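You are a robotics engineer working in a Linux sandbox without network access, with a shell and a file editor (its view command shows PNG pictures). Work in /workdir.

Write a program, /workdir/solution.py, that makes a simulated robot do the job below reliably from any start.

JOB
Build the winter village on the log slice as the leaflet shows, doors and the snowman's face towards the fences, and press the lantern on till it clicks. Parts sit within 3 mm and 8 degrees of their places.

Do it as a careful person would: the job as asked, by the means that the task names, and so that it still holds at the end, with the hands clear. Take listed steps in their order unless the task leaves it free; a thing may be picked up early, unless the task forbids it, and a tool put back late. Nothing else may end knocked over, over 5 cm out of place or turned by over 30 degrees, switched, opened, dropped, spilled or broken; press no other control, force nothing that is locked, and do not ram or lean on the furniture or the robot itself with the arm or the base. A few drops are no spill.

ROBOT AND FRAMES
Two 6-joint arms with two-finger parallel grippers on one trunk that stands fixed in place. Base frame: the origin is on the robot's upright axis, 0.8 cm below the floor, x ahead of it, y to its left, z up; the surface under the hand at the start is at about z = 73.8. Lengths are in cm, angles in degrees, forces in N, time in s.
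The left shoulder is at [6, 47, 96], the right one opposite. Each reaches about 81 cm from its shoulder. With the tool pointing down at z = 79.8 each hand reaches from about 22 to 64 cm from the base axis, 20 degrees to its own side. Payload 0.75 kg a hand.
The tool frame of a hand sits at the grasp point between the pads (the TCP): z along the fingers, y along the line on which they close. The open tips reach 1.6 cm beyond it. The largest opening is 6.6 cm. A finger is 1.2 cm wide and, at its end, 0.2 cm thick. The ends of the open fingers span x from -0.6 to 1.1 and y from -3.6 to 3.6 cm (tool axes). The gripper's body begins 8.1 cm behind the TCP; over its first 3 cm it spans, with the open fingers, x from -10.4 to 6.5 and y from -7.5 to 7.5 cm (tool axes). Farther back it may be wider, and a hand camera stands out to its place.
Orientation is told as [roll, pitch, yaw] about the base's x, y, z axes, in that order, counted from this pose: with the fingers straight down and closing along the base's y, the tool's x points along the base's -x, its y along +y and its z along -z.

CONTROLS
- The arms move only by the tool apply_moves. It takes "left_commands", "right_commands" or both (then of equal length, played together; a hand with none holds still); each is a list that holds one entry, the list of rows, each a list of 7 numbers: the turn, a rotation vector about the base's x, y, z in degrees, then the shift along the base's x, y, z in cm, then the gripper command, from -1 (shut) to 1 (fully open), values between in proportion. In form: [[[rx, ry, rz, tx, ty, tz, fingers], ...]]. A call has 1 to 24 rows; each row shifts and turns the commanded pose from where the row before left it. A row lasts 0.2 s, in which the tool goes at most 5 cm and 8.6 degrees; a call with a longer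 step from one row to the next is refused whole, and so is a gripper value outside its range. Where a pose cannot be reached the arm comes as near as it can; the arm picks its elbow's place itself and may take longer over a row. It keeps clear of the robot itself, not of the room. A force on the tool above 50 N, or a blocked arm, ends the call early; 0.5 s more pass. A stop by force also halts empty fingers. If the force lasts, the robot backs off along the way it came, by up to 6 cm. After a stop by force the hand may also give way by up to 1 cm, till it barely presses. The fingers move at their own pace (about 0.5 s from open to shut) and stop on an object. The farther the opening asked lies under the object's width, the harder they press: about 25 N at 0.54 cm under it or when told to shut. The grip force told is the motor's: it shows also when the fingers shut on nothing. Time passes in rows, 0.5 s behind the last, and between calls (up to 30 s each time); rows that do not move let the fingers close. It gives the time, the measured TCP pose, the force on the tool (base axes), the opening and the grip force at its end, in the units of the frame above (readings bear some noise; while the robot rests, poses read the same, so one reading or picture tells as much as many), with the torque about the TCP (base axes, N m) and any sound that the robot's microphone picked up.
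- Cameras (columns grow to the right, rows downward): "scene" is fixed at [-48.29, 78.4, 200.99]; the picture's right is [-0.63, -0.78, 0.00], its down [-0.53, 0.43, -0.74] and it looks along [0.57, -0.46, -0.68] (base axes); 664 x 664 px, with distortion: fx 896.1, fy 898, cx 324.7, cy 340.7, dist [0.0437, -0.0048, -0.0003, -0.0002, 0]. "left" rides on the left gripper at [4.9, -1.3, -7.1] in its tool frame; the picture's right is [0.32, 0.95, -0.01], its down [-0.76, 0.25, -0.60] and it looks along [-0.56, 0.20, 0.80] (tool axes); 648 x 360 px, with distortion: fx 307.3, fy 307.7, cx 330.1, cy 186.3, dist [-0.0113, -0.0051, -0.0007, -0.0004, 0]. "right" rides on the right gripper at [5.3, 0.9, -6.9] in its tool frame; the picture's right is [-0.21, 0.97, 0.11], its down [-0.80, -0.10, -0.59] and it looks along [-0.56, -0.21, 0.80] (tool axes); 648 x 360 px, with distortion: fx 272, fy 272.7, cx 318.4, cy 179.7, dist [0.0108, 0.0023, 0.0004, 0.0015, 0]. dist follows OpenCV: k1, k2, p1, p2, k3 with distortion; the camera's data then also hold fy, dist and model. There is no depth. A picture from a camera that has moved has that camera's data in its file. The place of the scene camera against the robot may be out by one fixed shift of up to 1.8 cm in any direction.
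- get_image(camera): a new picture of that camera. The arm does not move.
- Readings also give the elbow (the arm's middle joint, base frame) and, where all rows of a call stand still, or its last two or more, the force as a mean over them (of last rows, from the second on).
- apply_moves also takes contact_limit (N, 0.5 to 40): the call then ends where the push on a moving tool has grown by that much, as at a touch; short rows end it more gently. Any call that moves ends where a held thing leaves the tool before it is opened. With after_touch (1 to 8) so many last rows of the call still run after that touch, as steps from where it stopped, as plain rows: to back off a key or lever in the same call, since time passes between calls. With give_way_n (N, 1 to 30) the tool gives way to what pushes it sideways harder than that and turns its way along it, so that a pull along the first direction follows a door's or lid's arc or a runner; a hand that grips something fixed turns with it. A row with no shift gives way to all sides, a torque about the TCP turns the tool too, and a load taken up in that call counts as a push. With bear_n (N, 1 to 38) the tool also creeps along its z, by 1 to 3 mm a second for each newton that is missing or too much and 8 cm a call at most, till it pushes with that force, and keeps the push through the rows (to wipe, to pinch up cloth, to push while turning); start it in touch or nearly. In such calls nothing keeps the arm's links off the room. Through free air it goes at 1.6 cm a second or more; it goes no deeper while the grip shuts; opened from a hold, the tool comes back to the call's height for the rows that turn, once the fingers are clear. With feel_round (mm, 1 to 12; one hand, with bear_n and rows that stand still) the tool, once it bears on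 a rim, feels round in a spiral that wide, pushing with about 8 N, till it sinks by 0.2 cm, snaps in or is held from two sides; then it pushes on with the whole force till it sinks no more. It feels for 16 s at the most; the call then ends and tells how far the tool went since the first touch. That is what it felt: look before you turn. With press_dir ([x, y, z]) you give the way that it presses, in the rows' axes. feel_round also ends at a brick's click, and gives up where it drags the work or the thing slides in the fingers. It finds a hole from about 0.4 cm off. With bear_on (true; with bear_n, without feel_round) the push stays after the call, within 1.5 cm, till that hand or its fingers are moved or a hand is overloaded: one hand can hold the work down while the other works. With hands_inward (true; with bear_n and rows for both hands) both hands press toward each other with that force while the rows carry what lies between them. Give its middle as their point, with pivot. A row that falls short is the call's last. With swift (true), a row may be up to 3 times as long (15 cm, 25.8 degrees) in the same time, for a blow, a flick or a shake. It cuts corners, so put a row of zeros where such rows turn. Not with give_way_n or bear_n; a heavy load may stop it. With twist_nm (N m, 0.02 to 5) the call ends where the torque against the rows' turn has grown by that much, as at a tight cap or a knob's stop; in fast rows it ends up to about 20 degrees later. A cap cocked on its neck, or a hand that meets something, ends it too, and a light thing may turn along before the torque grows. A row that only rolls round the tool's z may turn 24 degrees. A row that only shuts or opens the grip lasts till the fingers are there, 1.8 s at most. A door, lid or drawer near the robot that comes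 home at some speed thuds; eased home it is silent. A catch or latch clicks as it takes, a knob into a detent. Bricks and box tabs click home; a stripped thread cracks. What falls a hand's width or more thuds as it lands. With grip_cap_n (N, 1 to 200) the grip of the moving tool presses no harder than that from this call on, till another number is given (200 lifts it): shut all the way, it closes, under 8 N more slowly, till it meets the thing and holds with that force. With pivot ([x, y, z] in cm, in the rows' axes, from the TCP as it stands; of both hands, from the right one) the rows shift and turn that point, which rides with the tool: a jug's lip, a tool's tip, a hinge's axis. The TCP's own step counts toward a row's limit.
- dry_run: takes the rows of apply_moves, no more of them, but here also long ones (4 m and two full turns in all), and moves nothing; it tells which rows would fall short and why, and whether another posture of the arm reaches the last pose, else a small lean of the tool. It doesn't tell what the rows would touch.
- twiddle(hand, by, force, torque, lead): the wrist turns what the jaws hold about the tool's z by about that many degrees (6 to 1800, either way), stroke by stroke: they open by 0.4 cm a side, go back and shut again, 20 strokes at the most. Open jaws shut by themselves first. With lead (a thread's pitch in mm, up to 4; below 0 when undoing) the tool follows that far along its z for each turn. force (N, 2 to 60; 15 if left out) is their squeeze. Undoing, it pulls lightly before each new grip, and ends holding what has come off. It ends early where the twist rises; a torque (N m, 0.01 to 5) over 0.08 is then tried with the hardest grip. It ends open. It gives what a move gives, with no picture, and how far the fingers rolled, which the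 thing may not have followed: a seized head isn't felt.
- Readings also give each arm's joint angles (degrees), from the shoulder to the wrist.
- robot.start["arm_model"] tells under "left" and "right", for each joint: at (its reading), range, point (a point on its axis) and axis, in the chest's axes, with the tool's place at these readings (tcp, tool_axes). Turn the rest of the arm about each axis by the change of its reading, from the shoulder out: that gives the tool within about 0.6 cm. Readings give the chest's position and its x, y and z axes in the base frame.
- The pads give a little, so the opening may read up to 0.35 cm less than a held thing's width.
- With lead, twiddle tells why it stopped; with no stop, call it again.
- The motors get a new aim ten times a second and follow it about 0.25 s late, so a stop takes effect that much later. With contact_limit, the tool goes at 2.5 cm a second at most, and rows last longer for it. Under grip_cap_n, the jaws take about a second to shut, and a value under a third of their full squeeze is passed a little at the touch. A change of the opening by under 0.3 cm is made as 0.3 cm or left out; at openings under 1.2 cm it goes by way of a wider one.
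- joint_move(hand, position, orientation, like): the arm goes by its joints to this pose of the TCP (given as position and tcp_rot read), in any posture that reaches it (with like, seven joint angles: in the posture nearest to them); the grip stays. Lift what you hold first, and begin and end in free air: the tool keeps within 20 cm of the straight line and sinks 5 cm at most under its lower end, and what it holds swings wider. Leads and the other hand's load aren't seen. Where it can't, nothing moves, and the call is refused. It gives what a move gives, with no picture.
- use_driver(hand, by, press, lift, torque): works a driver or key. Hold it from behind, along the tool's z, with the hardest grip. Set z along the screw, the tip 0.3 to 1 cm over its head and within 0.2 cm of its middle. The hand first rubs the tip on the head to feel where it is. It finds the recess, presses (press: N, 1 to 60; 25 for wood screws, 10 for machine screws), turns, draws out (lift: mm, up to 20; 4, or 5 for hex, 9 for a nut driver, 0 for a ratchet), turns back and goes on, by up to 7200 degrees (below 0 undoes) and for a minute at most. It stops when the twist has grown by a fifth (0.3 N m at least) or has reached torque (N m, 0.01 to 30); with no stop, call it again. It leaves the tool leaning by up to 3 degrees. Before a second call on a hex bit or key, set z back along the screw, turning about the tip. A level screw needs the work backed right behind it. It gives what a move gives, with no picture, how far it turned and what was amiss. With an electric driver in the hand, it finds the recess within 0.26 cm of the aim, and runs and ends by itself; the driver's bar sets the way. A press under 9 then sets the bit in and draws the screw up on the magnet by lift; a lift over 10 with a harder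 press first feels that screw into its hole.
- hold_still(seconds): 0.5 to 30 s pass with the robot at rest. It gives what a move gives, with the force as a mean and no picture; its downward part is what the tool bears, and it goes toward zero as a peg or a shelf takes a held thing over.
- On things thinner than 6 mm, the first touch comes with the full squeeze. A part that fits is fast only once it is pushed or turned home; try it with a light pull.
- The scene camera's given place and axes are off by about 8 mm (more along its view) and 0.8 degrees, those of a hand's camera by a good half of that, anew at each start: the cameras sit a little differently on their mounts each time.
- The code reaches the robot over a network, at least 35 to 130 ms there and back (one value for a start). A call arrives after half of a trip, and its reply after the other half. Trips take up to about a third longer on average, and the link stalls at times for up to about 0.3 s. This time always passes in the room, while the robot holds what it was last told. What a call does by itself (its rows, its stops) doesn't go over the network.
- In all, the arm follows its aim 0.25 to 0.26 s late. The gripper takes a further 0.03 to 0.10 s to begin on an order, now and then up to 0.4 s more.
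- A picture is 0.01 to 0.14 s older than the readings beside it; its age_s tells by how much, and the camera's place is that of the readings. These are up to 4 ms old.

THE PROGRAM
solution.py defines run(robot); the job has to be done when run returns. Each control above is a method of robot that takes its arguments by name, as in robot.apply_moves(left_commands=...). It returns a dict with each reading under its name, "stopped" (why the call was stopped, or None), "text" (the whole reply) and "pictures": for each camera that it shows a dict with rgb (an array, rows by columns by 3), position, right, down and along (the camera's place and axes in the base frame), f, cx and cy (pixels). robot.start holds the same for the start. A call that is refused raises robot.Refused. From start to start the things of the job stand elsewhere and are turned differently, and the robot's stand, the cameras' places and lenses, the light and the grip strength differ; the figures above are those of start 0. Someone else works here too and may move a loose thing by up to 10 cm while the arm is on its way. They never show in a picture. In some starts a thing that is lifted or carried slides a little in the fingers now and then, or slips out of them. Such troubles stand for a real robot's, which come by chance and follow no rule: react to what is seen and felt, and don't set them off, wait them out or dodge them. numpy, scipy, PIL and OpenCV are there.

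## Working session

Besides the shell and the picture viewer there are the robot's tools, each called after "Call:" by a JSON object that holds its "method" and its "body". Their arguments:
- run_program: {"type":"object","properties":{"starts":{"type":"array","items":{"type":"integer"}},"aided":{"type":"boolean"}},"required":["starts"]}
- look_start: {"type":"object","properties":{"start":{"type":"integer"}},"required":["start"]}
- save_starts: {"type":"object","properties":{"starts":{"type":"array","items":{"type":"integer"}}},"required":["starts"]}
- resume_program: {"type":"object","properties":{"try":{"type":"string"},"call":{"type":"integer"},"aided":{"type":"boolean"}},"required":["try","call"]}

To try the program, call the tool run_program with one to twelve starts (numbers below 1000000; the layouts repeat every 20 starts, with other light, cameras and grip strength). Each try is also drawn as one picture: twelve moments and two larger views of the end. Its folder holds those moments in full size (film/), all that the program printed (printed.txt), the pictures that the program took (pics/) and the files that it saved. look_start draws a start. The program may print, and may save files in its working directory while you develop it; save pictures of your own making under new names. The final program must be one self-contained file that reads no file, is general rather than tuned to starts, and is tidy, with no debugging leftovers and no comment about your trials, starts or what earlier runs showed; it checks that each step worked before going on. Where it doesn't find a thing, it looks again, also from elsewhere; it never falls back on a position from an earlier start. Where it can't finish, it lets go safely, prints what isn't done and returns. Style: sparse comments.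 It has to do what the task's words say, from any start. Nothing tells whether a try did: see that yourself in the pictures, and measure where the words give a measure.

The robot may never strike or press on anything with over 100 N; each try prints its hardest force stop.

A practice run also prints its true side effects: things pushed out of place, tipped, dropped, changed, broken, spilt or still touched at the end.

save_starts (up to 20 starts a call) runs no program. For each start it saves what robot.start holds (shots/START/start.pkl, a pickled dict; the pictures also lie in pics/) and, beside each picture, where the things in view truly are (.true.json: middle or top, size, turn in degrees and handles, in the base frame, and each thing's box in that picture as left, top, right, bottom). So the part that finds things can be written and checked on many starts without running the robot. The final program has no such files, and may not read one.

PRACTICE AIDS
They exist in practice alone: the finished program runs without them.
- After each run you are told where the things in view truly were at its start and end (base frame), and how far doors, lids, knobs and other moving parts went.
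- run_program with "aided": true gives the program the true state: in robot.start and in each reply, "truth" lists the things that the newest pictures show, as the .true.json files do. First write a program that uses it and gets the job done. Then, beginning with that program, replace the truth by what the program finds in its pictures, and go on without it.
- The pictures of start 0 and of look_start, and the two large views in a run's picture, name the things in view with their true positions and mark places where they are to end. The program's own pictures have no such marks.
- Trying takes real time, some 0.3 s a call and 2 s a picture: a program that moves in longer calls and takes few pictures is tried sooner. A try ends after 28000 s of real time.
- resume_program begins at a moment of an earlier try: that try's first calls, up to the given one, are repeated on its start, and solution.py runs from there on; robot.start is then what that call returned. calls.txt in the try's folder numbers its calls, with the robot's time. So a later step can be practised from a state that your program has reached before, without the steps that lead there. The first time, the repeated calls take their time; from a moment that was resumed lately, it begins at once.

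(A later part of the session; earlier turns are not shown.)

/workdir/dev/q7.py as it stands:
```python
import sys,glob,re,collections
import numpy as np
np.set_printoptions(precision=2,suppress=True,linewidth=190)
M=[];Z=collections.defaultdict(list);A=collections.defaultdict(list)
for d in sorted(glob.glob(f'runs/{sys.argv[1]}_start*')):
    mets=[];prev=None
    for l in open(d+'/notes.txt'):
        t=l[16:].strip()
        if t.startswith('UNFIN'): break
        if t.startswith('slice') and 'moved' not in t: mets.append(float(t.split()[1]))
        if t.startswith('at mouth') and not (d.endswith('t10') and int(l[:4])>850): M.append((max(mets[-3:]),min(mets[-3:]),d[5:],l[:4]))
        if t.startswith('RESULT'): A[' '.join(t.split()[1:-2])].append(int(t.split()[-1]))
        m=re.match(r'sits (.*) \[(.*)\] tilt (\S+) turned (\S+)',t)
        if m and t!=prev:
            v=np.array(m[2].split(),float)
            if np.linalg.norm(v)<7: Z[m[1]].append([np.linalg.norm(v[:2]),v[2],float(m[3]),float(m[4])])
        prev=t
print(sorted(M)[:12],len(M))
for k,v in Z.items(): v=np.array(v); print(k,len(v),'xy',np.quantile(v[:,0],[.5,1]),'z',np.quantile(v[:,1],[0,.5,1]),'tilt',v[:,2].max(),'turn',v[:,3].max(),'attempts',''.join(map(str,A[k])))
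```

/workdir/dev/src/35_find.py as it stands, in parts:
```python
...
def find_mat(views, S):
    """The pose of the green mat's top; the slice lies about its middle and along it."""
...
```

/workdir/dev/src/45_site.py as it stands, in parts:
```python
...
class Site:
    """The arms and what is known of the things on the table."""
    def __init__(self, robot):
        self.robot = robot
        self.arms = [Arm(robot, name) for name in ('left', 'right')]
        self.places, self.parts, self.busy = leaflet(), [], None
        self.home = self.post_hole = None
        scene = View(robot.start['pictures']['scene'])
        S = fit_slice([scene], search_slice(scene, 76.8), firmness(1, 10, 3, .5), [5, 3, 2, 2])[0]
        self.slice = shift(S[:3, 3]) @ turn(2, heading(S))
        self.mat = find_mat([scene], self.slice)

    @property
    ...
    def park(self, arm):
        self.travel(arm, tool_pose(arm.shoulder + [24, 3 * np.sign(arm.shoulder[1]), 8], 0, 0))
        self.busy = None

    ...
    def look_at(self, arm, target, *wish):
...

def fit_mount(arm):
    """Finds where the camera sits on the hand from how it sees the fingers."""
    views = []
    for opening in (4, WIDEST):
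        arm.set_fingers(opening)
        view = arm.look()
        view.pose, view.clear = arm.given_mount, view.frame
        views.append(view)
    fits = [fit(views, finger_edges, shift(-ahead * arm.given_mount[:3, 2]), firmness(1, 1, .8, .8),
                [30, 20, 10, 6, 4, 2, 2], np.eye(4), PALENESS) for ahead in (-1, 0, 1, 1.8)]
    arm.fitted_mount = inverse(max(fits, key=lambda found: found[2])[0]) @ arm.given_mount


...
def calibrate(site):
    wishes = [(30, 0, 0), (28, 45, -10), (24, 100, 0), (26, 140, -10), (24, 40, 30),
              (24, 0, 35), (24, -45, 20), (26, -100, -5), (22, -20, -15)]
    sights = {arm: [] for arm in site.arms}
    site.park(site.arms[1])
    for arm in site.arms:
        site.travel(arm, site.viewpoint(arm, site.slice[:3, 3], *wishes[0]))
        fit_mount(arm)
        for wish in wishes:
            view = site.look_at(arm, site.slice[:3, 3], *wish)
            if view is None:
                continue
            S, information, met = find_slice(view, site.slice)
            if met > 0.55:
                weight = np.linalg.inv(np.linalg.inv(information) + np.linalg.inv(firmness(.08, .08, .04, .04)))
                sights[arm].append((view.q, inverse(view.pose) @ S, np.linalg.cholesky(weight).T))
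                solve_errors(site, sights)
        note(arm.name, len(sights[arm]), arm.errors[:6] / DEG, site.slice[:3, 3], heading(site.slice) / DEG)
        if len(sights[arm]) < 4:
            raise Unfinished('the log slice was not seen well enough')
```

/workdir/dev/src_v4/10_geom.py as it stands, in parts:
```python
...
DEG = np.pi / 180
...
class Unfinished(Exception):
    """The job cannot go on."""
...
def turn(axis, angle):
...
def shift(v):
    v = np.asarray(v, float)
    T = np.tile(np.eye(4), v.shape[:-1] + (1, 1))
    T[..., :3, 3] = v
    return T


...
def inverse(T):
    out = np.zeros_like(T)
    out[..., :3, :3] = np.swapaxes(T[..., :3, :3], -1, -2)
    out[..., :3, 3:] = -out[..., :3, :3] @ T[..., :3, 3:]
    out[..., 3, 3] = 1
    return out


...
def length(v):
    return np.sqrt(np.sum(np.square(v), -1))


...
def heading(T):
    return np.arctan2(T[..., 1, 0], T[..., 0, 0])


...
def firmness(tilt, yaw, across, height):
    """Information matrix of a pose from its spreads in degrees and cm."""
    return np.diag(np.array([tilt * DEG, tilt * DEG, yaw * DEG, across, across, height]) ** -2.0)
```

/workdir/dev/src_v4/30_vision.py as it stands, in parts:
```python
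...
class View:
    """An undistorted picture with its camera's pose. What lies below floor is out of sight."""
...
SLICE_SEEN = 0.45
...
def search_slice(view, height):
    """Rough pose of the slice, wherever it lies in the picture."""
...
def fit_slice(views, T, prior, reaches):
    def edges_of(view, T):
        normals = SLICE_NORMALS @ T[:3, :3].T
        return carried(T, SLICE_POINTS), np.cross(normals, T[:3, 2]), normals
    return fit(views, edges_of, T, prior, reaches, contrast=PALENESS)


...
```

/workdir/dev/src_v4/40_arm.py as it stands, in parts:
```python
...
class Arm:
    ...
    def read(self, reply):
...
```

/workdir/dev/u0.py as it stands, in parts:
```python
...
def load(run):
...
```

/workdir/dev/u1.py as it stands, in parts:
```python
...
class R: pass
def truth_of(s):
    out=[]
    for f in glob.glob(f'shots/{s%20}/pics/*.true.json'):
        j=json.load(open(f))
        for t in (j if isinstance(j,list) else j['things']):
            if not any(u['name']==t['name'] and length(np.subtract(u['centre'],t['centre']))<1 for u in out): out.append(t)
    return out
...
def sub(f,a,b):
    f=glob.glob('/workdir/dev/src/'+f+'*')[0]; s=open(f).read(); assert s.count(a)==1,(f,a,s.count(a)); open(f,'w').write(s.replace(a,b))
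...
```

View /workdir/runs/017_start68/film.png

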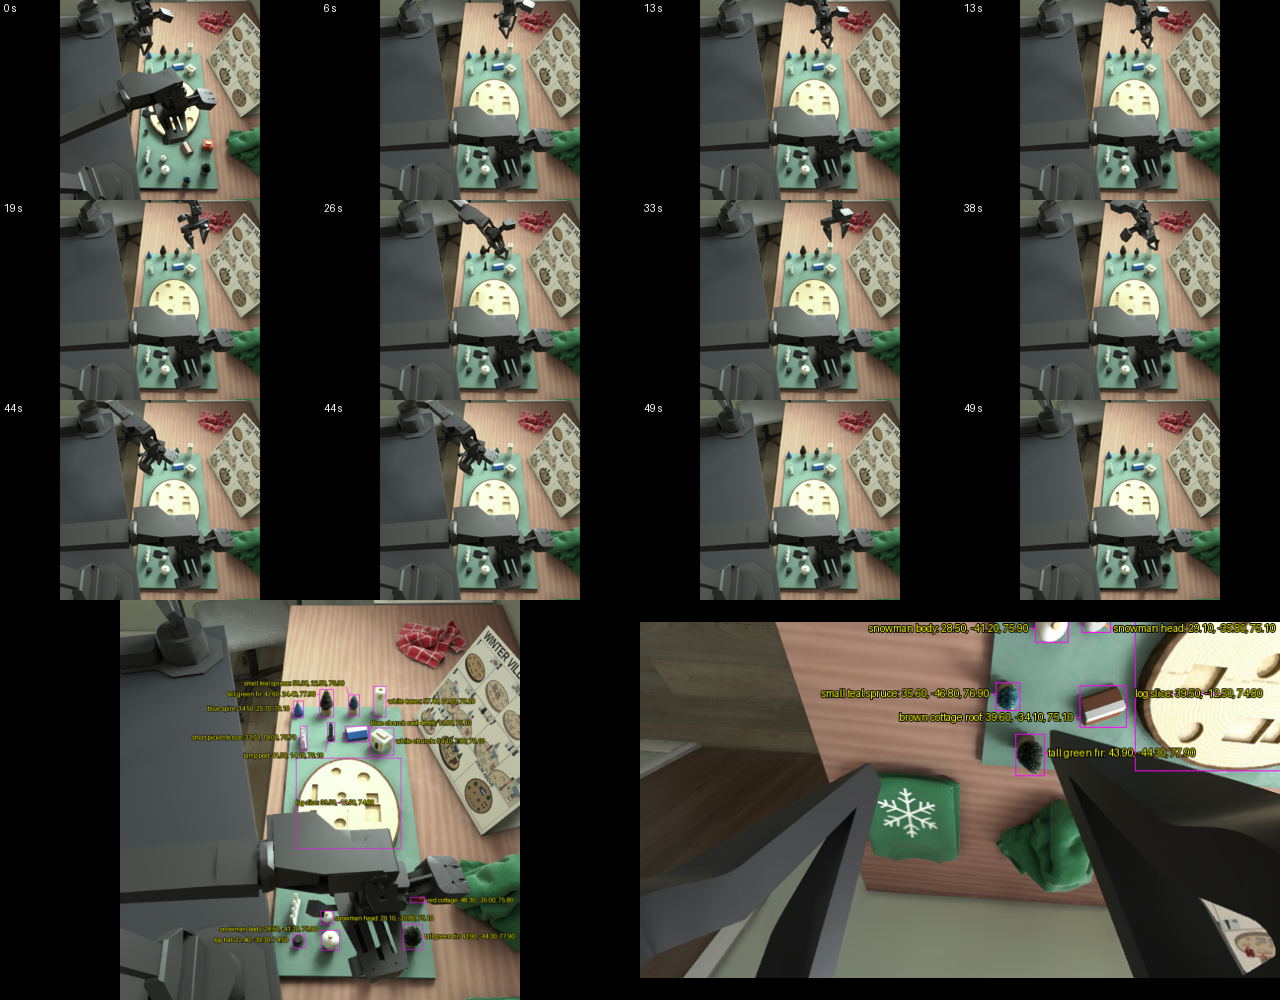

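```bash
cd /workdir && cat dev/src/35_find.py | sed -n 1,60p; cat dev/src/70_job.py; cat > dev/t_first.py <<'E'
exec(open('dev/u1.py').read())
import os
for run in sorted(os.listdir('runs')):
    if not os.path.exists(f'runs/{run}/log.pkl') or run<'012': continue
    st=pickle.load(open(f'runs/{run}/log.pkl','rb'))[2]
    s=int(run.split('start')[1]); lg=truth_of(s)[0]
    out=[]
    for cam in ('scene','left','right'):
        v=View(st['pictures'][cam])
        S,_,met=fit_slice([v], search_slice(v, 76.8), firmness(1, 10, 3, .5), [5, 3, 2, 2])
        out.append('%s met %.2f d %4.1f yaw %4.0f'%(cam,met,length(S[:2,3]-lg['centre'][:2]),(heading(S)/DEG-lg['yaw']+180)%360-180))
    print(run,' | '.join(out))
E
OMP_NUM_THREADS=1 python3 dev/t_first.py
```

```text
# ---------------------------------------------------------------- finding parts

# brightness, redness and blueness against the mat's colour (logarithms), then their spreads
PAINTS = {
    'white': (.15, .22, .05, .32, .055, .06), 'wood': (0, .31, -.11, .45, .09, .12),
    'red': (-.55, 1.05, .08, .35, .38, .25), 'brown': (-.45, .47, -.08, .4, .12, .09),
    'blue': (-.55, -.13, .44, .36, .15, .14), 'teal': (-.9, -.15, .14, .45, .15, .07),
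    'fir': (-1.15, .08, -.09, .48, .075, .06), 'black': (-1.0, .13, .06, .32, .09, .06),
    'yellow': (-.3, .35, -.5, .3, .11, .25), 'mat': (-.3, .005, -.012, .33, .03, .03),
}


def paint_table(views):
    """For each colour code of one camera, the chance of each paint; common colours are background."""
    codes = np.concatenate([view.codes[view.work > 0][::5] for view in views])
    common = np.bincount(codes, minlength=3 * 32 ** 3).reshape(3, -1)
    common = common / (common.sum(1, keepdims=True) + 1)
    levels = grid(*[np.arange(4, 256, 8)] * 3) + 15
    tones = np.log(levels) @ [[1 / 3, 1, 0], [1 / 3, -1, -1], [1 / 3, 0, 1]]
    tones -= np.median(tones[codes[codes // 32 ** 3 == 1] - 32 ** 3], 0)
    common[0] *= tones[:, 0] > np.quantile(tones[codes[codes < 32 ** 3], 0], 0.6) - 0.5
    common[1] *= tones[:, 1] < 0.1
    mean, spread = np.hsplit(np.array(list(PAINTS.values())), 2)
    chance = (1 + np.sum(((tones[:, None] - mean) / spread) ** 2, 2) / 10) ** -6.5
    chance *= 32 / spread.prod(1) / levels.prod(1)[:, None]
    total = chance.sum(1) + 2 / levels.prod(1)
    table = chance / (total + common)[..., None]
    table[..., -1] = chance[:, -1] / total
    return np.float32(table).reshape(-1, len(PAINTS))


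def find_mat(views, S):
    """The pose of the green mat's top; the slice lies about its middle and along it."""
    spots = grid(np.arange(-45, 45.1, 0.4), np.arange(-22, 22.1, 0.4), [MAT])
    central = length(spots[:, :2]).reshape(226, 111) < 6
    beside = carried(S, grid(np.r_[-30:-19, 20:31], np.arange(-7, 8), [MAT]))
    greens = []
    for view in views:
        redness = np.log((view.smooth[..., 0] + 15) / (view.smooth[..., 1] + 15))
        greens.append(np.float32((redness < np.quantile(sample(redness, view.pixels(beside)), 0.2) + 0.18) - 0.15) * view.clear)
    best = (-np.inf, None)
    for T in S @ turn(2, np.arange(-25, 26) * DEG):
        votes = sum(sample(green, view.pixels(carried(T, spots))) for view, green in zip(views, greens))
        votes = np.where(central, cv2.blur(votes.reshape(central.shape), tuple(np.int32(5 * MAT_HALF[::-1]))), -np.inf)
        if votes.max() > best[0]:
            best = (votes.max(), T @ shift(spots[votes.argmax()]))
    return best[1]


@functools.cache
def probes(shape):
    """Points just inside and outside a shape, with what each paint counts for there."""
    names = np.array(list(PAINTS))
    own = np.clip([6 * np.mean(shape.paints == name) for name in names], 0, 1)
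    inner, outer = shape.skin - 0.25 * shape.normals, shape.skin + 0.7 * shape.normals
    inside = np.flatnonzero((shape.distance(inner) < -0.15) & np.isin(shape.paints, names))[:40]
    outside = np.flatnonzero((shape.distance(outer) > 0.5) & (outer[:, 2] > 0))[:40]
    dark = np.isin(names, ['black', 'fir', 'teal', 'brown'])


# ---------------------------------------------------------------- the job

def sits(site, place, part):
    """Whether the part's known pose is that of its place."""
    miss = inverse(place.pose(site.slice)) @ part.pose
    offset = carried(miss, part.shape.middle[None])[0] - part.shape.middle
    turned = abs(wrap(heading(miss), 2 * np.pi / (1 if part.kind.mark else len(part.kind.turns))))
    note('  sits', part.name, offset * 10, 'tilt', np.arccos(min(miss[2, 2], 1)) / DEG, 'turned', turned / DEG)
    return (length(offset[:2]) < 0.3 and -0.4 < offset[2] < 0.22 and miss[2, 2] > np.cos(6 * DEG)
            and (turned < 5 * DEG or part.kind.round and not part.kind.mark))


def check(site, part):
    """Looks where a part is that should be standing at its known pose."""
    views = look_around(site, part.middle, [(17, -35, 15), (17, 45, 15)])
    if site.bears(part) and site.track_slice(views) < SLICE_SEEN:
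        sight_slice(site)
    if not track(site, part, views, firmness(2, 5, .15, .15), (0.4, 1), least=1):
        find_again(site, part)
    elif not face_front(site, part, views):
        face_front(site, part, views + look_around(site, part.middle, ALL_ROUND))


def make_sure(site, place):
    """Looks at the part in a place, and builds again what no longer sits."""
    check(site, place.part)
    if not sits(site, place, place.part):
        place.part = None
        if place.base:
            make_sure(site, place.base)
        assemble(site, place)


def assemble(site, place):
    for _ in range(7):
        part, move = next_move(site, place)
        note('PLAN', part.name, move.arm.name, 'cost', move.cost, 'grip', move.grip, 'lean', np.arcsin(-move.grasp[2, 0]) / DEG, 'rest' if move.rest is not None else '')
        if not np.isfinite(move.cost):
            if not draw_near(site):
                if part.faint:
                    raise Unfinished(f'no hand can bring the {part.name} to its place')
                find_again(site, part)
            continue
        known = carry(site, part, place, move)
        latched = place.name == 'lantern' and site.clicked
        if not latched:
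            (check if known else find_again)(site, part)
        if latched or sits(site, place, part):
            place.part = part
            return
        if site.bears(part) or known and move.rest is None:
            sight_slice(site)
            if place.base:
                make_sure(site, place.base)
    raise Unfinished(f'the {place.name} does not go into its place')


def fix_lantern(site, place):
    """Presses the lantern till it clicks. From then on it is one piece with its post."""
    for _ in range(3):
        if not site.clicked:
            press_home(site, place.part)
        if site.clicked:
            break
        make_sure(site, place)
    else:
        raise Unfinished('the lantern does not click')
    site.parts.remove(place.part)
    site.places.remove(place)
    place.base.name = place.base.part.name = 'lamp'
    make_sure(site, place.base)


def build(site):
    calibrate(site)
    survey(site)
    draw_near(site)
    for place in list(site.places):
        assemble(site, place)
        if place.name == 'lantern':
            fix_lantern(site, place)
    note('PLAN inspection left cost 0 grip 0 lean 0')
    for place in site.places:
        if all(other.base is not place for other in site.places):
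            make_sure(site, place)


def stand_clear(site):
    """Rests what a hand still holds on whatever is under it, and takes the hand away."""
    arm = site.busy
    if arm and arm.load:
        part = arm.load
        if arm.still_holds():
            arm.go(raised(arm.tool, 0.3 - max(site.relief(part).gap(carried(part.pose, part.shape.skin), 0), 0)), trust=0)
            touch_down(arm)
        withdraw(arm, part, arm.width + 1.5)
    if arm:
        site.park(arm)


def run(robot):
    site = Site(robot)
    for stage in (build, stand_clear):
        try:
            stage(site)
        except (Unfinished, robot.Refused) as reason:
            note('UNFINISHED', reason)
            missing = ', '.join(place.name for place in site.places if not place.part)
            print(f'Not finished: {reason}. Not in place: {missing or "nothing"}. Lantern clicked: {site.clicked}.')
012_start2 scene met 0.96 d  1.3 yaw    0 | left met 0.90 d  0.7 yaw   -3 | right met 0.20 d 27.2 yaw  173
013_start0 scene met 0.62 d  2.9 yaw    1 | left met 0.83 d  1.2 yaw    5 | right met 0.42 d  1.5 yaw   -1
013_start1 scene met 0.79 d  2.8 yaw    1 | left met 0.78 d  3.1 yaw    4 | right met 0.57 d  0.6 yaw   -2
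013_start10 scene met 0.94 d  1.9 yaw   -0 | left met 0.82 d  1.3 yaw   -0 | right met 0.49 d  2.2 yaw   -5
013_start11 scene met 0.50 d  1.9 yaw   -0 | left met 0.77 d  2.4 yaw   -0 | right met 0.79 d  1.5 yaw    3
013_start14 scene met 0.98 d  2.3 yaw   -1 | left met 0.76 d  1.2 yaw   -1 | right met 0.42 d  2.5 yaw    1
013_start15 scene met 0.98 d  0.4 yaw   -0 | left met 0.83 d  1.1 yaw   -1 | right met 0.49 d  1.4 yaw   -2
013_start18 scene met 0.54 d  2.8 yaw   -1 | left met 0.35 d  0.9 yaw   -4 | right met 0.48 d  1.4 yaw   -4
013_start3 scene met 0.63 d  2.4 yaw   -0 | left met 0.95 d  0.9 yaw    2 | right met 0.17 d 25.6 yaw  123
013_start4 scene met 0.84 d  1.3 yaw    1 | left met 0.21 d 10.9 yaw   89 | right met 0.43 d  1.5 yaw    0
013_start6 scene met 0.98 d  1.1 yaw    0 | left met 0.41 d  1.2 yaw    7 | right met 0.56 d  1.5 yaw   -4
013_start7 scene met 0.98 d  2.6 yaw   -0 | left met 0.90 d  1.5 yaw    1 | right met 0.51 d  2.6 yaw   -4
013_start9 scene met 0.78 d  1.5 yaw    1 | left met 0.88 d  2.0 yaw   -1 | right met 0.13 d 52.1 yaw  123
014_start22 scene met 0.97 d  2.7 yaw    1 | left met 0.83 d  0.9 yaw   -3 | right met 0.84 d  1.3 yaw    3
014_start23 scene met 0.98 d  1.7 yaw   -0 | left met 0.90 d  0.9 yaw    2 | right met 0.82 d  1.6 yaw   -1
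014_start25 scene met 0.98 d  2.4 yaw    0 | left met 0.80 d  1.9 yaw    2 | right met 0.12 d 24.0 yaw    7
014_start28 scene met 0.68 d  1.9 yaw    0 | left met 0.75 d  1.3 yaw   -3 | right met 0.75 d  1.3 yaw   -1
014_start30 scene met 0.98 d  1.7 yaw    0 | left met 0.79 d  0.5 yaw   -0 | right met 0.69 d  2.4 yaw   -5
014_start32 scene met 0.97 d  2.0 yaw   -0 | left met 0.90 d  1.1 yaw   -2 | right met 0.59 d  0.8 yaw    1
014_start33 scene met 0.98 d  1.7 yaw    1 | left met 0.79 d  0.5 yaw   -2 | right met 0.71 d  1.6 yaw    4
014_start34 scene met 0.75 d  1.2 yaw   -0 | left met 0.57 d  1.8 yaw   -1 | right met 0.37 d  2.6 yaw    1
014_start36 scene met 0.52 d  1.8 yaw    0 | left met 0.91 d  1.1 yaw    1 | right met 0.51 d  0.8 yaw   -0
014_start37 scene met 0.98 d  1.7 yaw    0 | left met 0.91 d  1.2 yaw    1 | right met 0.35 d  0.9 yaw   -1
014_start38 scene met 0.98 d  1.5 yaw   -1 | left met 0.85 d  1.5 yaw   -6 | right met 0.20 d 25.8 yaw  146
014_start39 scene met 0.98 d  2.3 yaw   -1 | left met 0.82 d  1.6 yaw   -4 | right met 0.16 d 23.4 yaw   87
015_start40 scene met 0.27 d 24.3 yaw  -26 | left met 0.83 d  0.7 yaw    5 | right met 0.21 d 29.2 yaw   81
015_start41 scene met 0.59 d  2.4 yaw    1 | left met 0.84 d  1.9 yaw    4 | right met 0.69 d  1.2 yaw   -2
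015_start44 scene met 0.84 d  3.2 yaw    1 | left met 0.68 d  3.1 yaw   -1 | right met 0.32 d  1.5 yaw    0
015_start46 scene met 0.58 d  2.9 yaw    0 | left met 0.84 d  0.8 yaw    3 | right met 0.63 d  1.4 yaw   -4
015_start47 scene met 0.98 d  2.4 yaw   -1 | left met 0.82 d  1.3 yaw    1 | right met 0.23 d 20.9 yaw  -14
015_start49 scene met 0.98 d  1.9 yaw   -0 | left met 0.87 d  2.3 yaw   -1 | right met 0.16 d 24.6 yaw  -11
015_start51 scene met 0.98 d  2.6 yaw   -1 | left met 0.96 d  2.6 yaw    1 | right met 0.67 d  1.7 yaw    3
015_start54 scene met 0.98 d  1.1 yaw    0 | left met 0.60 d  1.6 yaw   -2 | right met 0.34 d  2.2 yaw    1
015_start55 scene met 0.90 d  0.3 yaw    0 | left met 0.68 d  1.5 yaw   -1 | right met 0.47 d  2.2 yaw   -3
015_start56 scene met 0.81 d  2.7 yaw   -1 | left met 0.90 d  0.7 yaw    0 | right met 0.61 d  0.5 yaw    0
015_start58 scene met 0.60 d  1.7 yaw   -0 | left met 0.82 d  1.4 yaw   -6 | right met 0.20 d 31.9 yaw  111
015_start59 scene met 0.69 d  1.2 yaw    0 | left met 0.84 d  1.0 yaw   -4 | right met 0.58 d  1.7 yaw    1
016_start60 scene met 0.81 d  2.5 yaw   -1 | left met 0.53 d  0.7 yaw    7 | right met 0.86 d  2.0 yaw   -1
016_start61 scene met 0.83 d  1.7 yaw    0 | left met 0.85 d  2.5 yaw    3 | right met 0.49 d  1.0 yaw   -2
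016_start62 scene met 0.98 d  3.6 yaw    1 | left met 0.88 d  0.3 yaw   -3 | right met 0.74 d  1.2 yaw    3
016_start63 scene met 0.97 d  1.2 yaw    1 | left met 0.86 d  1.1 yaw    2 | right met 0.19 d 26.6 yaw  -68
016_start65 scene met 0.97 d  1.6 yaw   -0 | left met 0.84 d  2.6 yaw    3 | right met 0.14 d 22.2 yaw   -8
016_start67 scene met 0.98 d  0.8 yaw   -0 | left met 0.86 d  1.6 yaw    1 | right met 0.61 d  1.3 yaw   -4
016_start69 scene met 0.98 d  2.5 yaw   -1 | left met 0.86 d  2.0 yaw   -1 | right met 0.40 d  2.4 yaw   -2
016_start70 scene met 0.98 d  1.9 yaw   -0 | left met 0.88 d  1.6 yaw   -0 | right met 0.18 d 26.3 yaw   10
016_start71 scene met 0.96 d  2.4 yaw   -1 | left met 0.93 d  3.4 yaw    1 | right met 0.20 d 22.1 yaw  113
016_start73 scene met 0.98 d  1.1 yaw   -0 | left met 0.79 d  0.8 yaw   -2 | right met 0.22 d 31.4 yaw -161
016_start74 scene met 0.88 d  0.4 yaw   -1 | left met 0.76 d  1.8 yaw   -2 | right met 0.49 d  2.0 yaw    0
016_start76 scene met 0.59 d  3.0 yaw    0 | left met 0.91 d  0.7 yaw    0 | right met 0.56 d  0.7 yaw   -1
017_start64 scene met 0.79 d  1.0 yaw    0 | left met 0.23 d 10.3 yaw   86 | right met 0.16 d 28.4 yaw   20
017_start66 scene met 0.61 d  2.8 yaw    0 | left met 0.82 d  0.8 yaw    3 | right met 0.81 d  1.7 yaw   -5
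017_start68 scene met 0.26 d 27.4 yaw -163 | left met 0.88 d  1.6 yaw   -3 | right met 0.76 d  1.8 yaw   -1
017_start72 scene met 0.31 d  2.7 yaw    1 | left met 0.80 d  1.0 yaw   -2 | right met 0.12 d 32.2 yaw  128
017_start75 scene met 0.68 d  3.5 yaw   -2 | left met 0.73 d  0.4 yaw   -1 | right met 0.82 d  1.5 yaw   -2
017_start77 scene met 0.71 d  1.7 yaw    0 | left met 0.92 d  0.6 yaw    1 | right met 0.50 d  1.6 yaw   -2
017_start78 scene met 0.98 d  0.9 yaw    1 | left met 0.82 d  1.8 yaw   -6 | right met 0.13 d 22.5 yaw  -42
017_start79 scene met 0.49 d  1.0 yaw    1 | left met 0.84 d  1.1 yaw   -4 | right met 0.69 d  2.0 yaw    0
017_start81 scene met 0.66 d  1.0 yaw    0 | left met 0.79 d  1.9 yaw    4 | right met 0.64 d  0.3 yaw   -2
017_start87 scene met 0.98 d  1.2 yaw   -0 | left met 0.82 d  0.5 yaw    0 | right met 0.50 d  2.1 yaw   -3
017_start89 scene met 0.90 d  1.5 yaw   -0 | left met 0.86 d  2.2 yaw   -1 | right met 0.61 d  3.7 yaw   -3
017_start94 scene met 0.98 d  2.1 yaw    0 | left met 0.67 d  1.4 yaw   -2 | right met 0.45 d  1.8 yaw    0
```

```bash
cd /workdir && cp -r dev/src dev/src_v5 && python3 - <<'E'
exec(open('dev/u1.py').read())
sub('45','''        self.home = self.post_hole = None
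        scene = View(robot.start['pictures']['scene'])
        S = fit_slice([scene], search_slice(scene, 76.8), firmness(1, 10, 3, .5), [5, 3, 2, 2])[0]
        self.slice = shift(S[:3, 3]) @ turn(2, heading(S))
        self.mat = find_mat([scene], self.slice)
''','''        self.slice = self.mat = self.home = self.post_hole = None
''')
sub('45','''def fit_mount(arm):
''','''def find_work(site):
    """Finds the slice and the mat roughly. If no camera shows the slice well, the arms make way in turn."""
    pictures = site.robot.start['pictures']
    for arm in [None] + site.arms[::-1]:
        if arm:
            site.park(arm)
            pictures = {name: site.robot.get_image(camera=name)['pictures'][name] for name in pictures}
        views = {name: View(picture) for name, picture in pictures.items()}
        S, _, met = max((fit_slice([view], search_slice(view, 76.8), firmness(1, 10, 3, .5), [5, 3, 2, 2])
                         for view in views.values()), key=lambda found: found[2])
        site.slice = shift(S[:3, 3]) @ turn(2, heading(S))
        site.mat = find_mat([views['scene']], site.slice)
        if met >= SLICE_SEEN:
            return
    raise Unfinished('the log slice was not found')


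def fit_mount(arm):
''')
sub('45','''        for wish in wishes:
            view = site.look_at(arm, site.slice[:3, 3], *wish)
''','''        for count, wish in enumerate(2 * wishes):
            if count >= len(wishes) and len(sights[arm]) >= 5:
                break
            view = site.look_at(arm, site.slice[:3, 3], *wish)
''')
sub('70','''    calibrate(site)
    survey''','''    find_work(site)
    calibrate(site)
    survey''')
E
grep -h -E '^ +[0-9]+ +[0-9]+ +[0-9]+ (left|right) [0-9] \[' runs/01[567]*/notes.txt | awk '{print $4,$5}' | sort | uniq -c
cat > dev/t_first.py <<'E'
exec(open('dev/u1.py').read())
import os
for run in sorted(os.listdir('runs')):
    if not os.path.exists(f'runs/{run}/log.pkl') or run<'014': continue
    r=R(); r.start=pickle.load(open(f'runs/{run}/log.pkl','rb'))[2]
    s=int(run.split('start')[1]); lg=truth_of(s)[0]
    site=Site(r); find_work(site); S=site.slice
    line=[l for l in open(f'runs/{run}/notes.txt') if ' right ' in l][:1]
    M=inverse(S)@site.mat
    print(run,'d %4.1f z %.1f yaw %4.0f'%(length(S[:2,3]-lg['centre'][:2]),S[2,3],(heading(S)/DEG-lg['yaw']+180)%360-180),'mat',M[:2,3],round(heading(M)/DEG), line[0].split('[')[-1].strip() if line else '')
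E
OMP_NUM_THREADS=1 python3 dev/t_first.py
```

```text
      1 left 2
     35 left 9
     35 right 9
014_start22 d  2.7 z 77.1 yaw    1 mat [ 1.34 -0.57] -7 43.89 12.08 76.4 ] -85.94
014_start23 d  1.7 z 76.9 yaw   -0 mat [-1.35 -0.39] 16 40.83 12.16 76.75] -100.43
014_start25 d  2.4 z 77.9 yaw    0 mat [ 1.4 -1.2] 0 49.3   9.44 76.93] -101.82
014_start28 d  1.3 z 75.9 yaw   -3 mat [-1.31 -1.29] 4 39.21 -12.94  75.88] -105.33
014_start30 d  1.7 z 74.8 yaw    0 mat [-3.2  -0.44] -14 43.58  8.4  75.6 ] -70.24
014_start32 d  2.0 z 77.7 yaw   -0 mat [-0.58 -1.5 ] -14 45.12  4.49 76.89] -85.82
014_start33 d  1.7 z 75.4 yaw    1 mat [-2.98 -0.67] -19 46.34 -2.38 77.44] -56.95
014_start34 d  1.2 z 75.7 yaw   -0 mat [-2.11 -1.35] 4 54.74  3.49 76.3 ] -87.29
014_start36 d  1.1 z 76.1 yaw    1 mat [ 2.98 -1.91] 10 47.39 12.99 76.15] -95.28
014_start37 d  1.7 z 77.8 yaw    0 mat [1.36 0.31] 13 44.15 18.8  76.44] -96.61
014_start38 d  1.5 z 77.0 yaw   -1 mat [1.17 0.51] -15 45.06  8.59 77.03] -70.63
014_start39 d  2.3 z 77.4 yaw   -1 mat [-1.7  -0.71] 10 49.61  3.2  77.58] -99.34
015_start40 d  0.7 z 77.2 yaw    5 mat [-1.5  0.6] 8 44.42  4.09 77.45] -90.60
015_start41 d  1.9 z 75.0 yaw    4 mat [ 2.99 -3.35] -16 47.39  3.13 76.23] -72.64
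015_start44 d  3.2 z 77.8 yaw    1 mat [-1.63 -1.1 ] 10 51.68  2.25 77.43] -100.10
015_start46 d  0.8 z 76.7 yaw    3 mat [-5.55  1.7 ] -17 45.39 -2.4  77.41] -79.80
015_start47 d  2.4 z 75.9 yaw   -1 mat [-2.61 -0.29] 15 50.18 12.51 76.29] -105.22
015_start49 d  1.9 z 75.0 yaw   -0 mat [-2.05  1.13] -9 46.59 16.05 76.38] -67.95
015_start51 d  2.6 z 77.0 yaw   -1 mat [-1.71 -2.11] 15 40.12  9.76 76.15] -95.91
015_start54 d  1.1 z 78.0 yaw    0 mat [-3.28 -1.83] 4 54.7   3.5  76.39] -87.25
015_start55 d  0.3 z 76.3 yaw    0 mat [ 2.52 -2.02] -17 47.68 -3.5  76.99] -81.31
015_start56 d  0.7 z 76.4 yaw    0 mat [4.32 1.98] 10 47.46 13.04 76.06] -95.17
015_start58 d  1.4 z 76.8 yaw   -6 mat [1.18 1.03] -9 45.04  8.58 77.04] -70.60
015_start59 d  1.0 z 77.2 yaw   -4 mat [-2.52 -2.28] 14 49.63  3.2  77.52] -99.33
016_start60 d  2.0 z 78.3 yaw   -1 mat [-0.97 -5.56] 13 44.42  4.14 77.39] -90.66
016_start61 d  2.5 z 76.5 yaw    3 mat [4.86 0.27] -16 47.39  3.08 76.26] -72.71
016_start62 d  3.6 z 75.7 yaw    1 mat [ 1.74 -0.62] -7 43.81 12.13 76.34] -85.80
016_start63 d  1.2 z 77.1 yaw    1 mat [-0.96 -0.28] 16 40.87 12.17 76.85] -100.32
016_start65 d  1.6 z 76.7 yaw   -0 mat [ 1.4 -1.2] 0 49.35  9.34 76.91] -101.86
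016_start67 d  0.8 z 76.7 yaw   -0 mat [-2.51 -0.67] 15 50.28 12.59 76.26] -105.12
016_start69 d  2.5 z 76.6 yaw   -1 mat [-2.05  1.13] -9 46.56 15.99 76.31] -67.99
016_start70 d  1.9 z 74.4 yaw   -0 mat [-3.2  -0.44] -14 43.5  8.4 75.5] -70.13
016_start71 d  2.4 z 77.0 yaw   -1 mat [-1.71 -2.11] 15 40.09  9.74 76.14] -95.95
016_start73 d  1.1 z 77.4 yaw   -0 mat [-3.37 -0.48] -20 46.28 -2.38 77.45] -56.81
016_start74 d  0.4 z 76.6 yaw   -1 mat [-1.68 -1.72] 4 54.77  3.41 76.4 ] -87.42
016_start76 d  0.7 z 75.9 yaw    0 mat [1.31 2.7 ] 11 47.48 13.02 76.03] -95.25
017_start64 d  1.0 z 77.8 yaw    0 mat [-1.31 -0.64] 10 51.66  2.2  77.5 ] -100.15
017_start66 d  0.8 z 77.3 yaw    3 mat [-4.48 -0.3 ] -17 45.4  -2.4  77.36] -79.69
017_start68 d  1.6 z 75.5 yaw   -3 mat [-0.26  1.19] 3 
017_start72 d  1.0 z 76.4 yaw   -2 mat [ 0.14 -4.51] -11 45.04  4.34 76.85] -85.82
017_start75 d  1.5 z 76.0 yaw   -2 mat [ 1.37 -5.49] -18 47.69 -3.49 76.99] -81.12
017_start77 d  0.6 z 76.9 yaw    1 mat [ 1.2  -3.03] 11 44.13 18.77 76.46] -96.71
017_start78 d  0.9 z 75.9 yaw    1 mat [1.17 0.51] -15 45.11  8.59 77.1 ] -70.65
017_start79 d  1.1 z 77.8 yaw   -4 mat [-0.68  0.23] 15 49.61  3.24 77.52] -99.27
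017_start81 d  1.9 z 76.4 yaw    4 mat [3.6  0.09] -18 47.29  3.09 76.19] -72.72
017_start87 d  1.2 z 76.0 yaw   -0 mat [-2.51 -0.67] 15 50.18 12.55 76.24] -105.11
017_start89 d  1.5 z 75.6 yaw   -0 mat [-1.26  1.01] -9 46.63 16.05 76.3 ] -67.94
017_start94 d  2.1 z 75.7 yaw    0 mat [-2.91 -1.75] 3 54.84  3.51 76.39] -87.20
```

```bash
cd /workdir && cat dev/src/50_survey.py; python3 dev/q7.py 017
```

```text
# ---------------------------------------------------------------- looking for parts

@functools.cache
def rests(name):
    """The attitudes in which a part can lie on a level spot, upright first, each at many headings."""
    shape, kind = SHAPES[name], KINDS[name]
    planes = ConvexHull(shape.corners).equations
    centre = shape.skin[:, 2].mean() * UP
    heights = -planes @ np.r_[centre, 1]
    feet = centre + heights[:, None] * planes[:, :3]
    steady = np.max(feet @ planes[:, :3].T + planes[:, 3], 1) < 1e-3
    alike = np.eye(4)[None] if kind.round and kind.mark else kind.turns
    downs, found = [-UP, UP], [turn(2, np.arange(0, 360 / len(kind.turns), 22.5) * DEG)]
    if name == 'hat':
        found.append(raised(turn(0, np.pi), shape.high[2])[None])
    for index in sorted(np.flatnonzero(steady), key=heights.__getitem__):
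        down = planes[index, :3]
        if np.max(carried(alike, down[None]) @ np.transpose(downs)) < 0.9:
            downs.append(down)
            tipped = motion([*unit(np.cross(down, -UP)) * np.arccos(-down[2]), 0, 0, heights[index]]) @ shift(-centre)
            found.append(turn(2, np.arange(0, 360, 22.5) * DEG) @ tipped)
    return found


def colour_code(site, views):
    for view in views:
        view.encode(site.slice, site.mat)
        view.tables = view.arm.tables
    return views


def look_over_mat(site):
    views = []
    for arm in site.arms[::-1]:
        side = -np.sign(arm.shoulder[1])
        for x, y, *wish in [(27, 8, 24, -110, 0), (27, -8, 22, -120, 10), (31, -10, 22, -45, 20), (27, 8, 22, -45, 20),
                            (27, 0, 28, 0, -15), (27, 8, 22, 30, 20), (27, -8, 22, 30, 20), (14, -11, 22, 45, -15),
                            (14, -11, 22, 130, 5), (31, -10, 22, 120, 10), (27, 8, 24, 110, 0)]:
            views.append(site.look_at(arm, carried(site.mat, np.array([[side * x, y, 2]]))[0], *wish))
    return colour_code(site, [view for view in views if view])


def look_around(site, target, wishes):
    """Views of a spot from the arm that is at work, or else from the nearer one."""
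    arm = min(site.arms, key=lambda arm: length(target - arm.shoulder) - 12 * (arm is site.busy))
    return colour_code(site, [view for view in (site.look_at(arm, target, *wish) for wish in wishes) if view])


def sight_slice(site):
    """Finds the slice anew, wherever it has got to."""
    views = look_around(site, site.slice[:3, 3], [(26, 45, 10), (28, 0, 0), (24, -40, 20)])
    S, _, met = max((find_slice(view, site.slice) for view in views), key=lambda found: found[2], default=(None, None, 0))
    if met > 0.35:
        site.move_slice(shift([*S[:2, 3], site.slice[2, 3]]) @ turn(2, heading(S)))
    if site.track_slice(views) < SLICE_SEEN:
        raise Unfinished('the log slice is lost from sight')


def face_front(site, part, views):
    """Turns a part's pose to where its door or nose is seen. False if that is not clear."""
    if not part.kind.mark:
        return True
    first, last, aside, colours = part.kind.mark
    points = np.linspace(first, last, 5) + np.array([0, -aside, aside])[:, None, None] * [1, 0, 0]
    turns = turn(2, np.arange(0, 360, 3) * DEG) if part.kind.round else part.kind.turns
    totals, counts = np.full(len(turns), 0.4), np.full(len(turns), 2.0)
    for view in site.focused(views, part):
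        eye = carried(inverse(part.pose), view.pose[None, :3, 3])[0]
        pixels = view.pixels(carried(part.pose @ turns[:, None], points))
        marks = carried(turns, points[0]).reshape(-1, 3)
        seen = sample(view.clear, pixels).all(1) & (length(pixels[:, 1] - pixels[:, 2]) > 6)
        seen &= ~part.shape.hides(eye, marks + 0.4 * unit(eye - marks)).reshape(seen.shape)
        seen &= part.kind.round | (unit(eye @ turns[:, :3, :3] - first)[:, 1:2] < -0.2)
        tone = np.log(sample(view.smooth, pixels) + 15) @ colours
        totals += np.sum(np.clip(tone[:, 0] - tone[:, 1:].max(1), -0.1, 0.7) * seen, 1)
        counts += seen.sum(1)
    scores = totals / counts
    best = turns[scores.argmax()]
    away = wrap(heading(turns) - heading(best))
    near = abs(away) < 40 * DEG
    lead = scores.max() - scores[~near].max()
    note('   front', part.name, 'lead', lead, scores.max(), heading(best) / DEG)
    if lead > 0.15 or scores.max() > scores[0] + 0.1:
        part.pose = part.pose @ best @ turn(2, np.average(away, weights=near * np.maximum(scores - scores.max() / 2, 1e-9)))
    return lead > 0.15


def likeliest(site, name, views, spots, lying):
    """The best pose of a part on one of the spots, and its score against a sure one."""
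    others = [hull for part in site.parts for hull in part.hulls()]
    views = [view.without(others) for view in views] if lying else views
    spots = spots[Relief(others).height(spots, 0.6) == 0]
    spots[:, 2] = Relief(site.ground()).height(spots)
    found = []
    for attitudes in rests(name)[:None if lying else 1]:
        found += candidates(views, SHAPES[name], spots, attitudes)
    if name == 'lamp post':
        found += candidates(views, SHAPES[name], spots + RECESS * UP, rests(name)[0])
    found = [(score, T) for score, T in found if not any(map(Part(name, T).overlaps, site.parts))]
    score, T = max(found, key=lambda candidate: candidate[0], default=(0, None))
    return T, score / KINDS[name].sure


def sureness(part, views, T, met):
    """How sure a fit is, by its colours and its edges; false ones stay below 1."""
    return 0.4 * judge(views, part.shape, T) / part.kind.sure + (met - 0.25) / 0.36


def tumbled(views, part, count=24):
    """Poses near a part's own, in any attitude, at which the colours fit best."""
    random, middle = np.random.default_rng(0), shift(part.shape.middle)
    poses = np.tile(part.pose @ middle, (count, 1, 1))
    for spread in (1, 0.4, 0.25, 0.15):
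        trials = nudged(np.repeat(poses, 80, 0), random.normal(size=(count * 80, 6)) * spread).reshape(count, 80, 4, 4)
        poses = trials[np.arange(count), likeness(views, part.shape, trials @ inverse(middle)).argmax(1)]
    return poses @ inverse(middle)


def refit(site, part, views):
    """Fits a part that may be tilted, sunk in or propped up. Gives how sure that is."""
    views = site.focused(views, part)
    scatter = np.random.default_rng(0).normal(size=(12, 6)) * [.2, .2, .2, .4, .4, .4]
    starts = nudged(part.pose @ shift(part.shape.middle), scatter) @ shift(-part.shape.middle)
    level = fit(views, part.shape.edges, part.pose, firmness(.3, 10, .3, .1), [3, 2, 2])
    free = max((fit(views, part.shape.edges, start, firmness(10, 10, .4, .4), [8, 5, 3, 2, 2])
                for start in [part.pose, *starts, *tumbled(views, part)]), key=lambda found: found[2])
    part.pose, _, met = free if free[2] > level[2] + 0.07 else level
    note('   refit', level[2], free[2], change(level[0], free[0]) / ([DEG] * 3 + [.1] * 3), judge(views, part.shape, part.pose) / part.kind.sure)
    return sureness(part, views, part.pose, met)


ALL_ROUND = [(17, -110, 5), (17, -40, 20), (20, 0, -15), (17, 40, 20), (17, 115, 5)]


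def search_near(site, guess, span):
    """Looks closely round where a part is thought to be. Gives how sure the find is, and its pose."""
    middle = np.r_[guess.middle[:2], min(guess.middle[2], site.slice[2, 3] + 4)]
    views = look_around(site, middle, [(distance + span / 2, yaw, lean) for distance, yaw, lean in ALL_ROUND])
    if not views:
        return 0, None
    steps = np.arange(-span, span, 0.7)
    T, score = likeliest(site, guess.name, views, middle + grid(steps, steps, [0]), True)
    note('  search', guess.name, span, score, T is not None and (T[:3, 3], T[2, 2]))
    options = [Part(guess.name, pose) for pose in (T, guess.pose) if pose is not None]
    scores = [refit(site, option, views) for option in options]
    sure, found = max(scores), options[np.argmax(scores)]
    plain = face_front(site, found, views) and sure > 1.5 and length(found.middle - middle) < 8 and found.pose[2, 2] > 0.99
    return search_near(site, found, 4) if span > 4 and sure > 0.5 and not plain else (sure, found.pose)


def mat_spots(site):
    return carried(site.mat, grid(np.arange(-48, 48, .7), np.arange(-24, 20, .7), [0]))


def search_mat(site, name, views=None):
    """Looks closely, one by one, at the likeliest spots for a part on or beside the mat."""
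    views, spots = views or look_over_mat(site), mat_spots(site)
    for _ in range(3):
        T, score = likeliest(site, name, views, spots, True)
        note('  found', name, score, T is not None and T[:3, 3])
        if T is not None:
            guess = Part(name, T)
            spots = spots[length(spots[:, :2] - guess.middle[:2]) > 3]
            yield search_near(site, guess, 4)


def locate(site, part, first_finds):
    """Takes the first sure find of a part, or else the best one after a new look at the whole mat."""
    best = (0.7, None)
    for found in itertools.chain(first_finds, search_mat(site, part.name)):
        note('  sure', found[0])
        best = max(best, found, key=lambda option: option[0])
        if best[0] > 1.4:
            break
    if best[1] is None:
        raise Unfinished(f'the {part.name} cannot be found')
    part.pose = best[1]
    site.parts.append(part)


def survey(site):
    """Finds all parts: first those that are plain to see, so that they are not taken for the others."""
    for _ in range(2):
        views, guess = look_over_mat(site), site.mat
        site.home, site.mat = site.slice, find_mat(views[::2], site.slice)
        note('  mat', change(guess, site.mat) / ([DEG] * 3 + [1] * 3))
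        if length(change(guess, site.mat) * [0, 0, 30, 1, 1, 0]) < 5:
            break
    colour_code(site, views)
    for arm in site.arms:
        arm.tables[None] = paint_table([view for view in views if view.arm is arm])
    doubtful = []
    for name in sorted((place.name for place in site.places), key=list(KINDS).index):
        T, score = likeliest(site, name, views, mat_spots(site), False)
        note('  seen', name, score, T is not None and T[:3, 3])
        part = Part(name, T)
        if score > 1:
            site.parts.append(part)
        if score <= 1 or not face_front(site, part, best_views(views, part.middle, 12)):
            doubtful.append(part)
    for part in doubtful:
        site.parts = [other for other in site.parts if other is not part]
        locate(site, part, search_mat(site, part.name, views))
    site.post_hole = next(part.hulls()[0] for part in site.parts if part.name == 'lamp post')


def track(site, part, views, prior, spans=(0.4,), least=0.6):
    """Fits a part near its known pose. False if it is not there."""
    views = site.focused(views, part)
    if not views:
        return False
    starts = [part.pose] + [slide_to_edges(views, part.shape, part.pose, span) for span in spans]
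    if part.kind.round:
        starts = [shift((start - part.pose)[:3, 3]) @ part.pose for start in starts]
    fits = [fit(views, part.shape.edges, start, prior, [5, 3, 2, 2]) for start in starts]
    T, _, met = max(fits, key=lambda found: found[2] + 0.04 * (found is fits[0]))
    there = sureness(part, views, T, met) > least - 0.3 * part.faint
    note('   track', part.name, 'met %.2f judge %.2f' % (met, judge(views, part.shape, T) / part.kind.sure), change(part.pose, T) / ([DEG] * 3 + [.1] * 3))
    if there:
        part.pose = T
    return there


def find_again(site, part):
    """Looks for a part that is not where it was, in ever wider circles."""
    expected = part.middle
    site.parts.remove(part)
    locate(site, part, [search_near(site, part, 16)])
    part.faint = length(part.middle - expected) < 0.3
[(0.55, 0.43, '017_start72', ' 770'), (0.56, 0.35, '017_start72', ' 763'), (0.58, 0.31, '017_start72', ' 779'), (0.58, 0.39, '017_start72', ' 838'), (0.58, 0.43, '017_start72', ' 754'), (0.59, 0.27, '017_start72', ' 797'), (0.6, 0.45, '017_start72', ' 788'), (0.61, 0.42, '017_start72', ' 738'), (0.62, 0.35, '017_start72', ' 746'), (0.62, 0.57, '017_start64', ' 652'), (0.67, 0.59, '017_start81', ' 645'), (0.67, 0.62, '017_start81', ' 652')] 246
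fence 44 xy [0.55 2.06] z [-0.46  0.49  0.97] tilt 1.29 turn 1.25 attempts 0000010000020000000001
cottage 11 xy [0.27 0.5 ] z [-0.87 -0.49 -0.16] tilt 0.92 turn 0.48 attempts 00000000011
church 12 xy [0.51 0.77] z [-0.69 -0.23  0.04] tilt 1.07 turn 0.84 attempts 10000000000
tower 12 xy [0.37 0.74] z [-1.31 -1.08 -0.62] tilt 0.25 turn 0.69 attempts 02101200000
brown roof 22 xy [0.81 0.99] z [-0.73 -0.23  0.31] tilt 1.16 turn 1.04 attempts 00001000102
blue roof 22 xy [0.63 1.36] z [-0.72 -0.27  0.61] tilt 1.6 turn 0.74 attempts 01000000101
spire 22 xy [0.43 1.43] z [-1.56 -1.25 -0.61] tilt 1.59 turn 3.43 attempts 00000000000
snowman body 11 xy [0.17 0.35] z [-0.9  -0.65 -0.16] tilt 3.21 turn 1.3 attempts 00000011002
snowman head 11 xy [0.59 0.73] z [-1.54 -1.06 -0.66] tilt 1.16 turn 4.01 attempts 10000000010
hat 22 xy [0.48 1.16] z [-1.46 -1.12 -0.81] tilt 1.47 turn 1.81 attempts 10000000000
lamp post 11 xy [0.42 0.77] z [-0.78 -0.5  -0.32] tilt 0.39 turn 1.8 attempts 01510000102
lantern 11 xy [0.32 0.55] z [0.11 0.48 1.02] tilt 1.71 turn 1.62 attempts 00000100001
lamp 22 xy [0.23 0.61] z [-0.65 -0.29 -0.05] tilt 0.59 turn 4.04 attempts 1
fir 44 xy [0.85 1.64] z [-1.08 -0.08  0.6 ] tilt 2.9 turn 3.73 attempts 20000900110002000100000
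spruce 44 xy [0.64 1.48] z [-0.27  0.72  1.81] tilt 2.64 turn 1.97 attempts 0000000000000012000000
```

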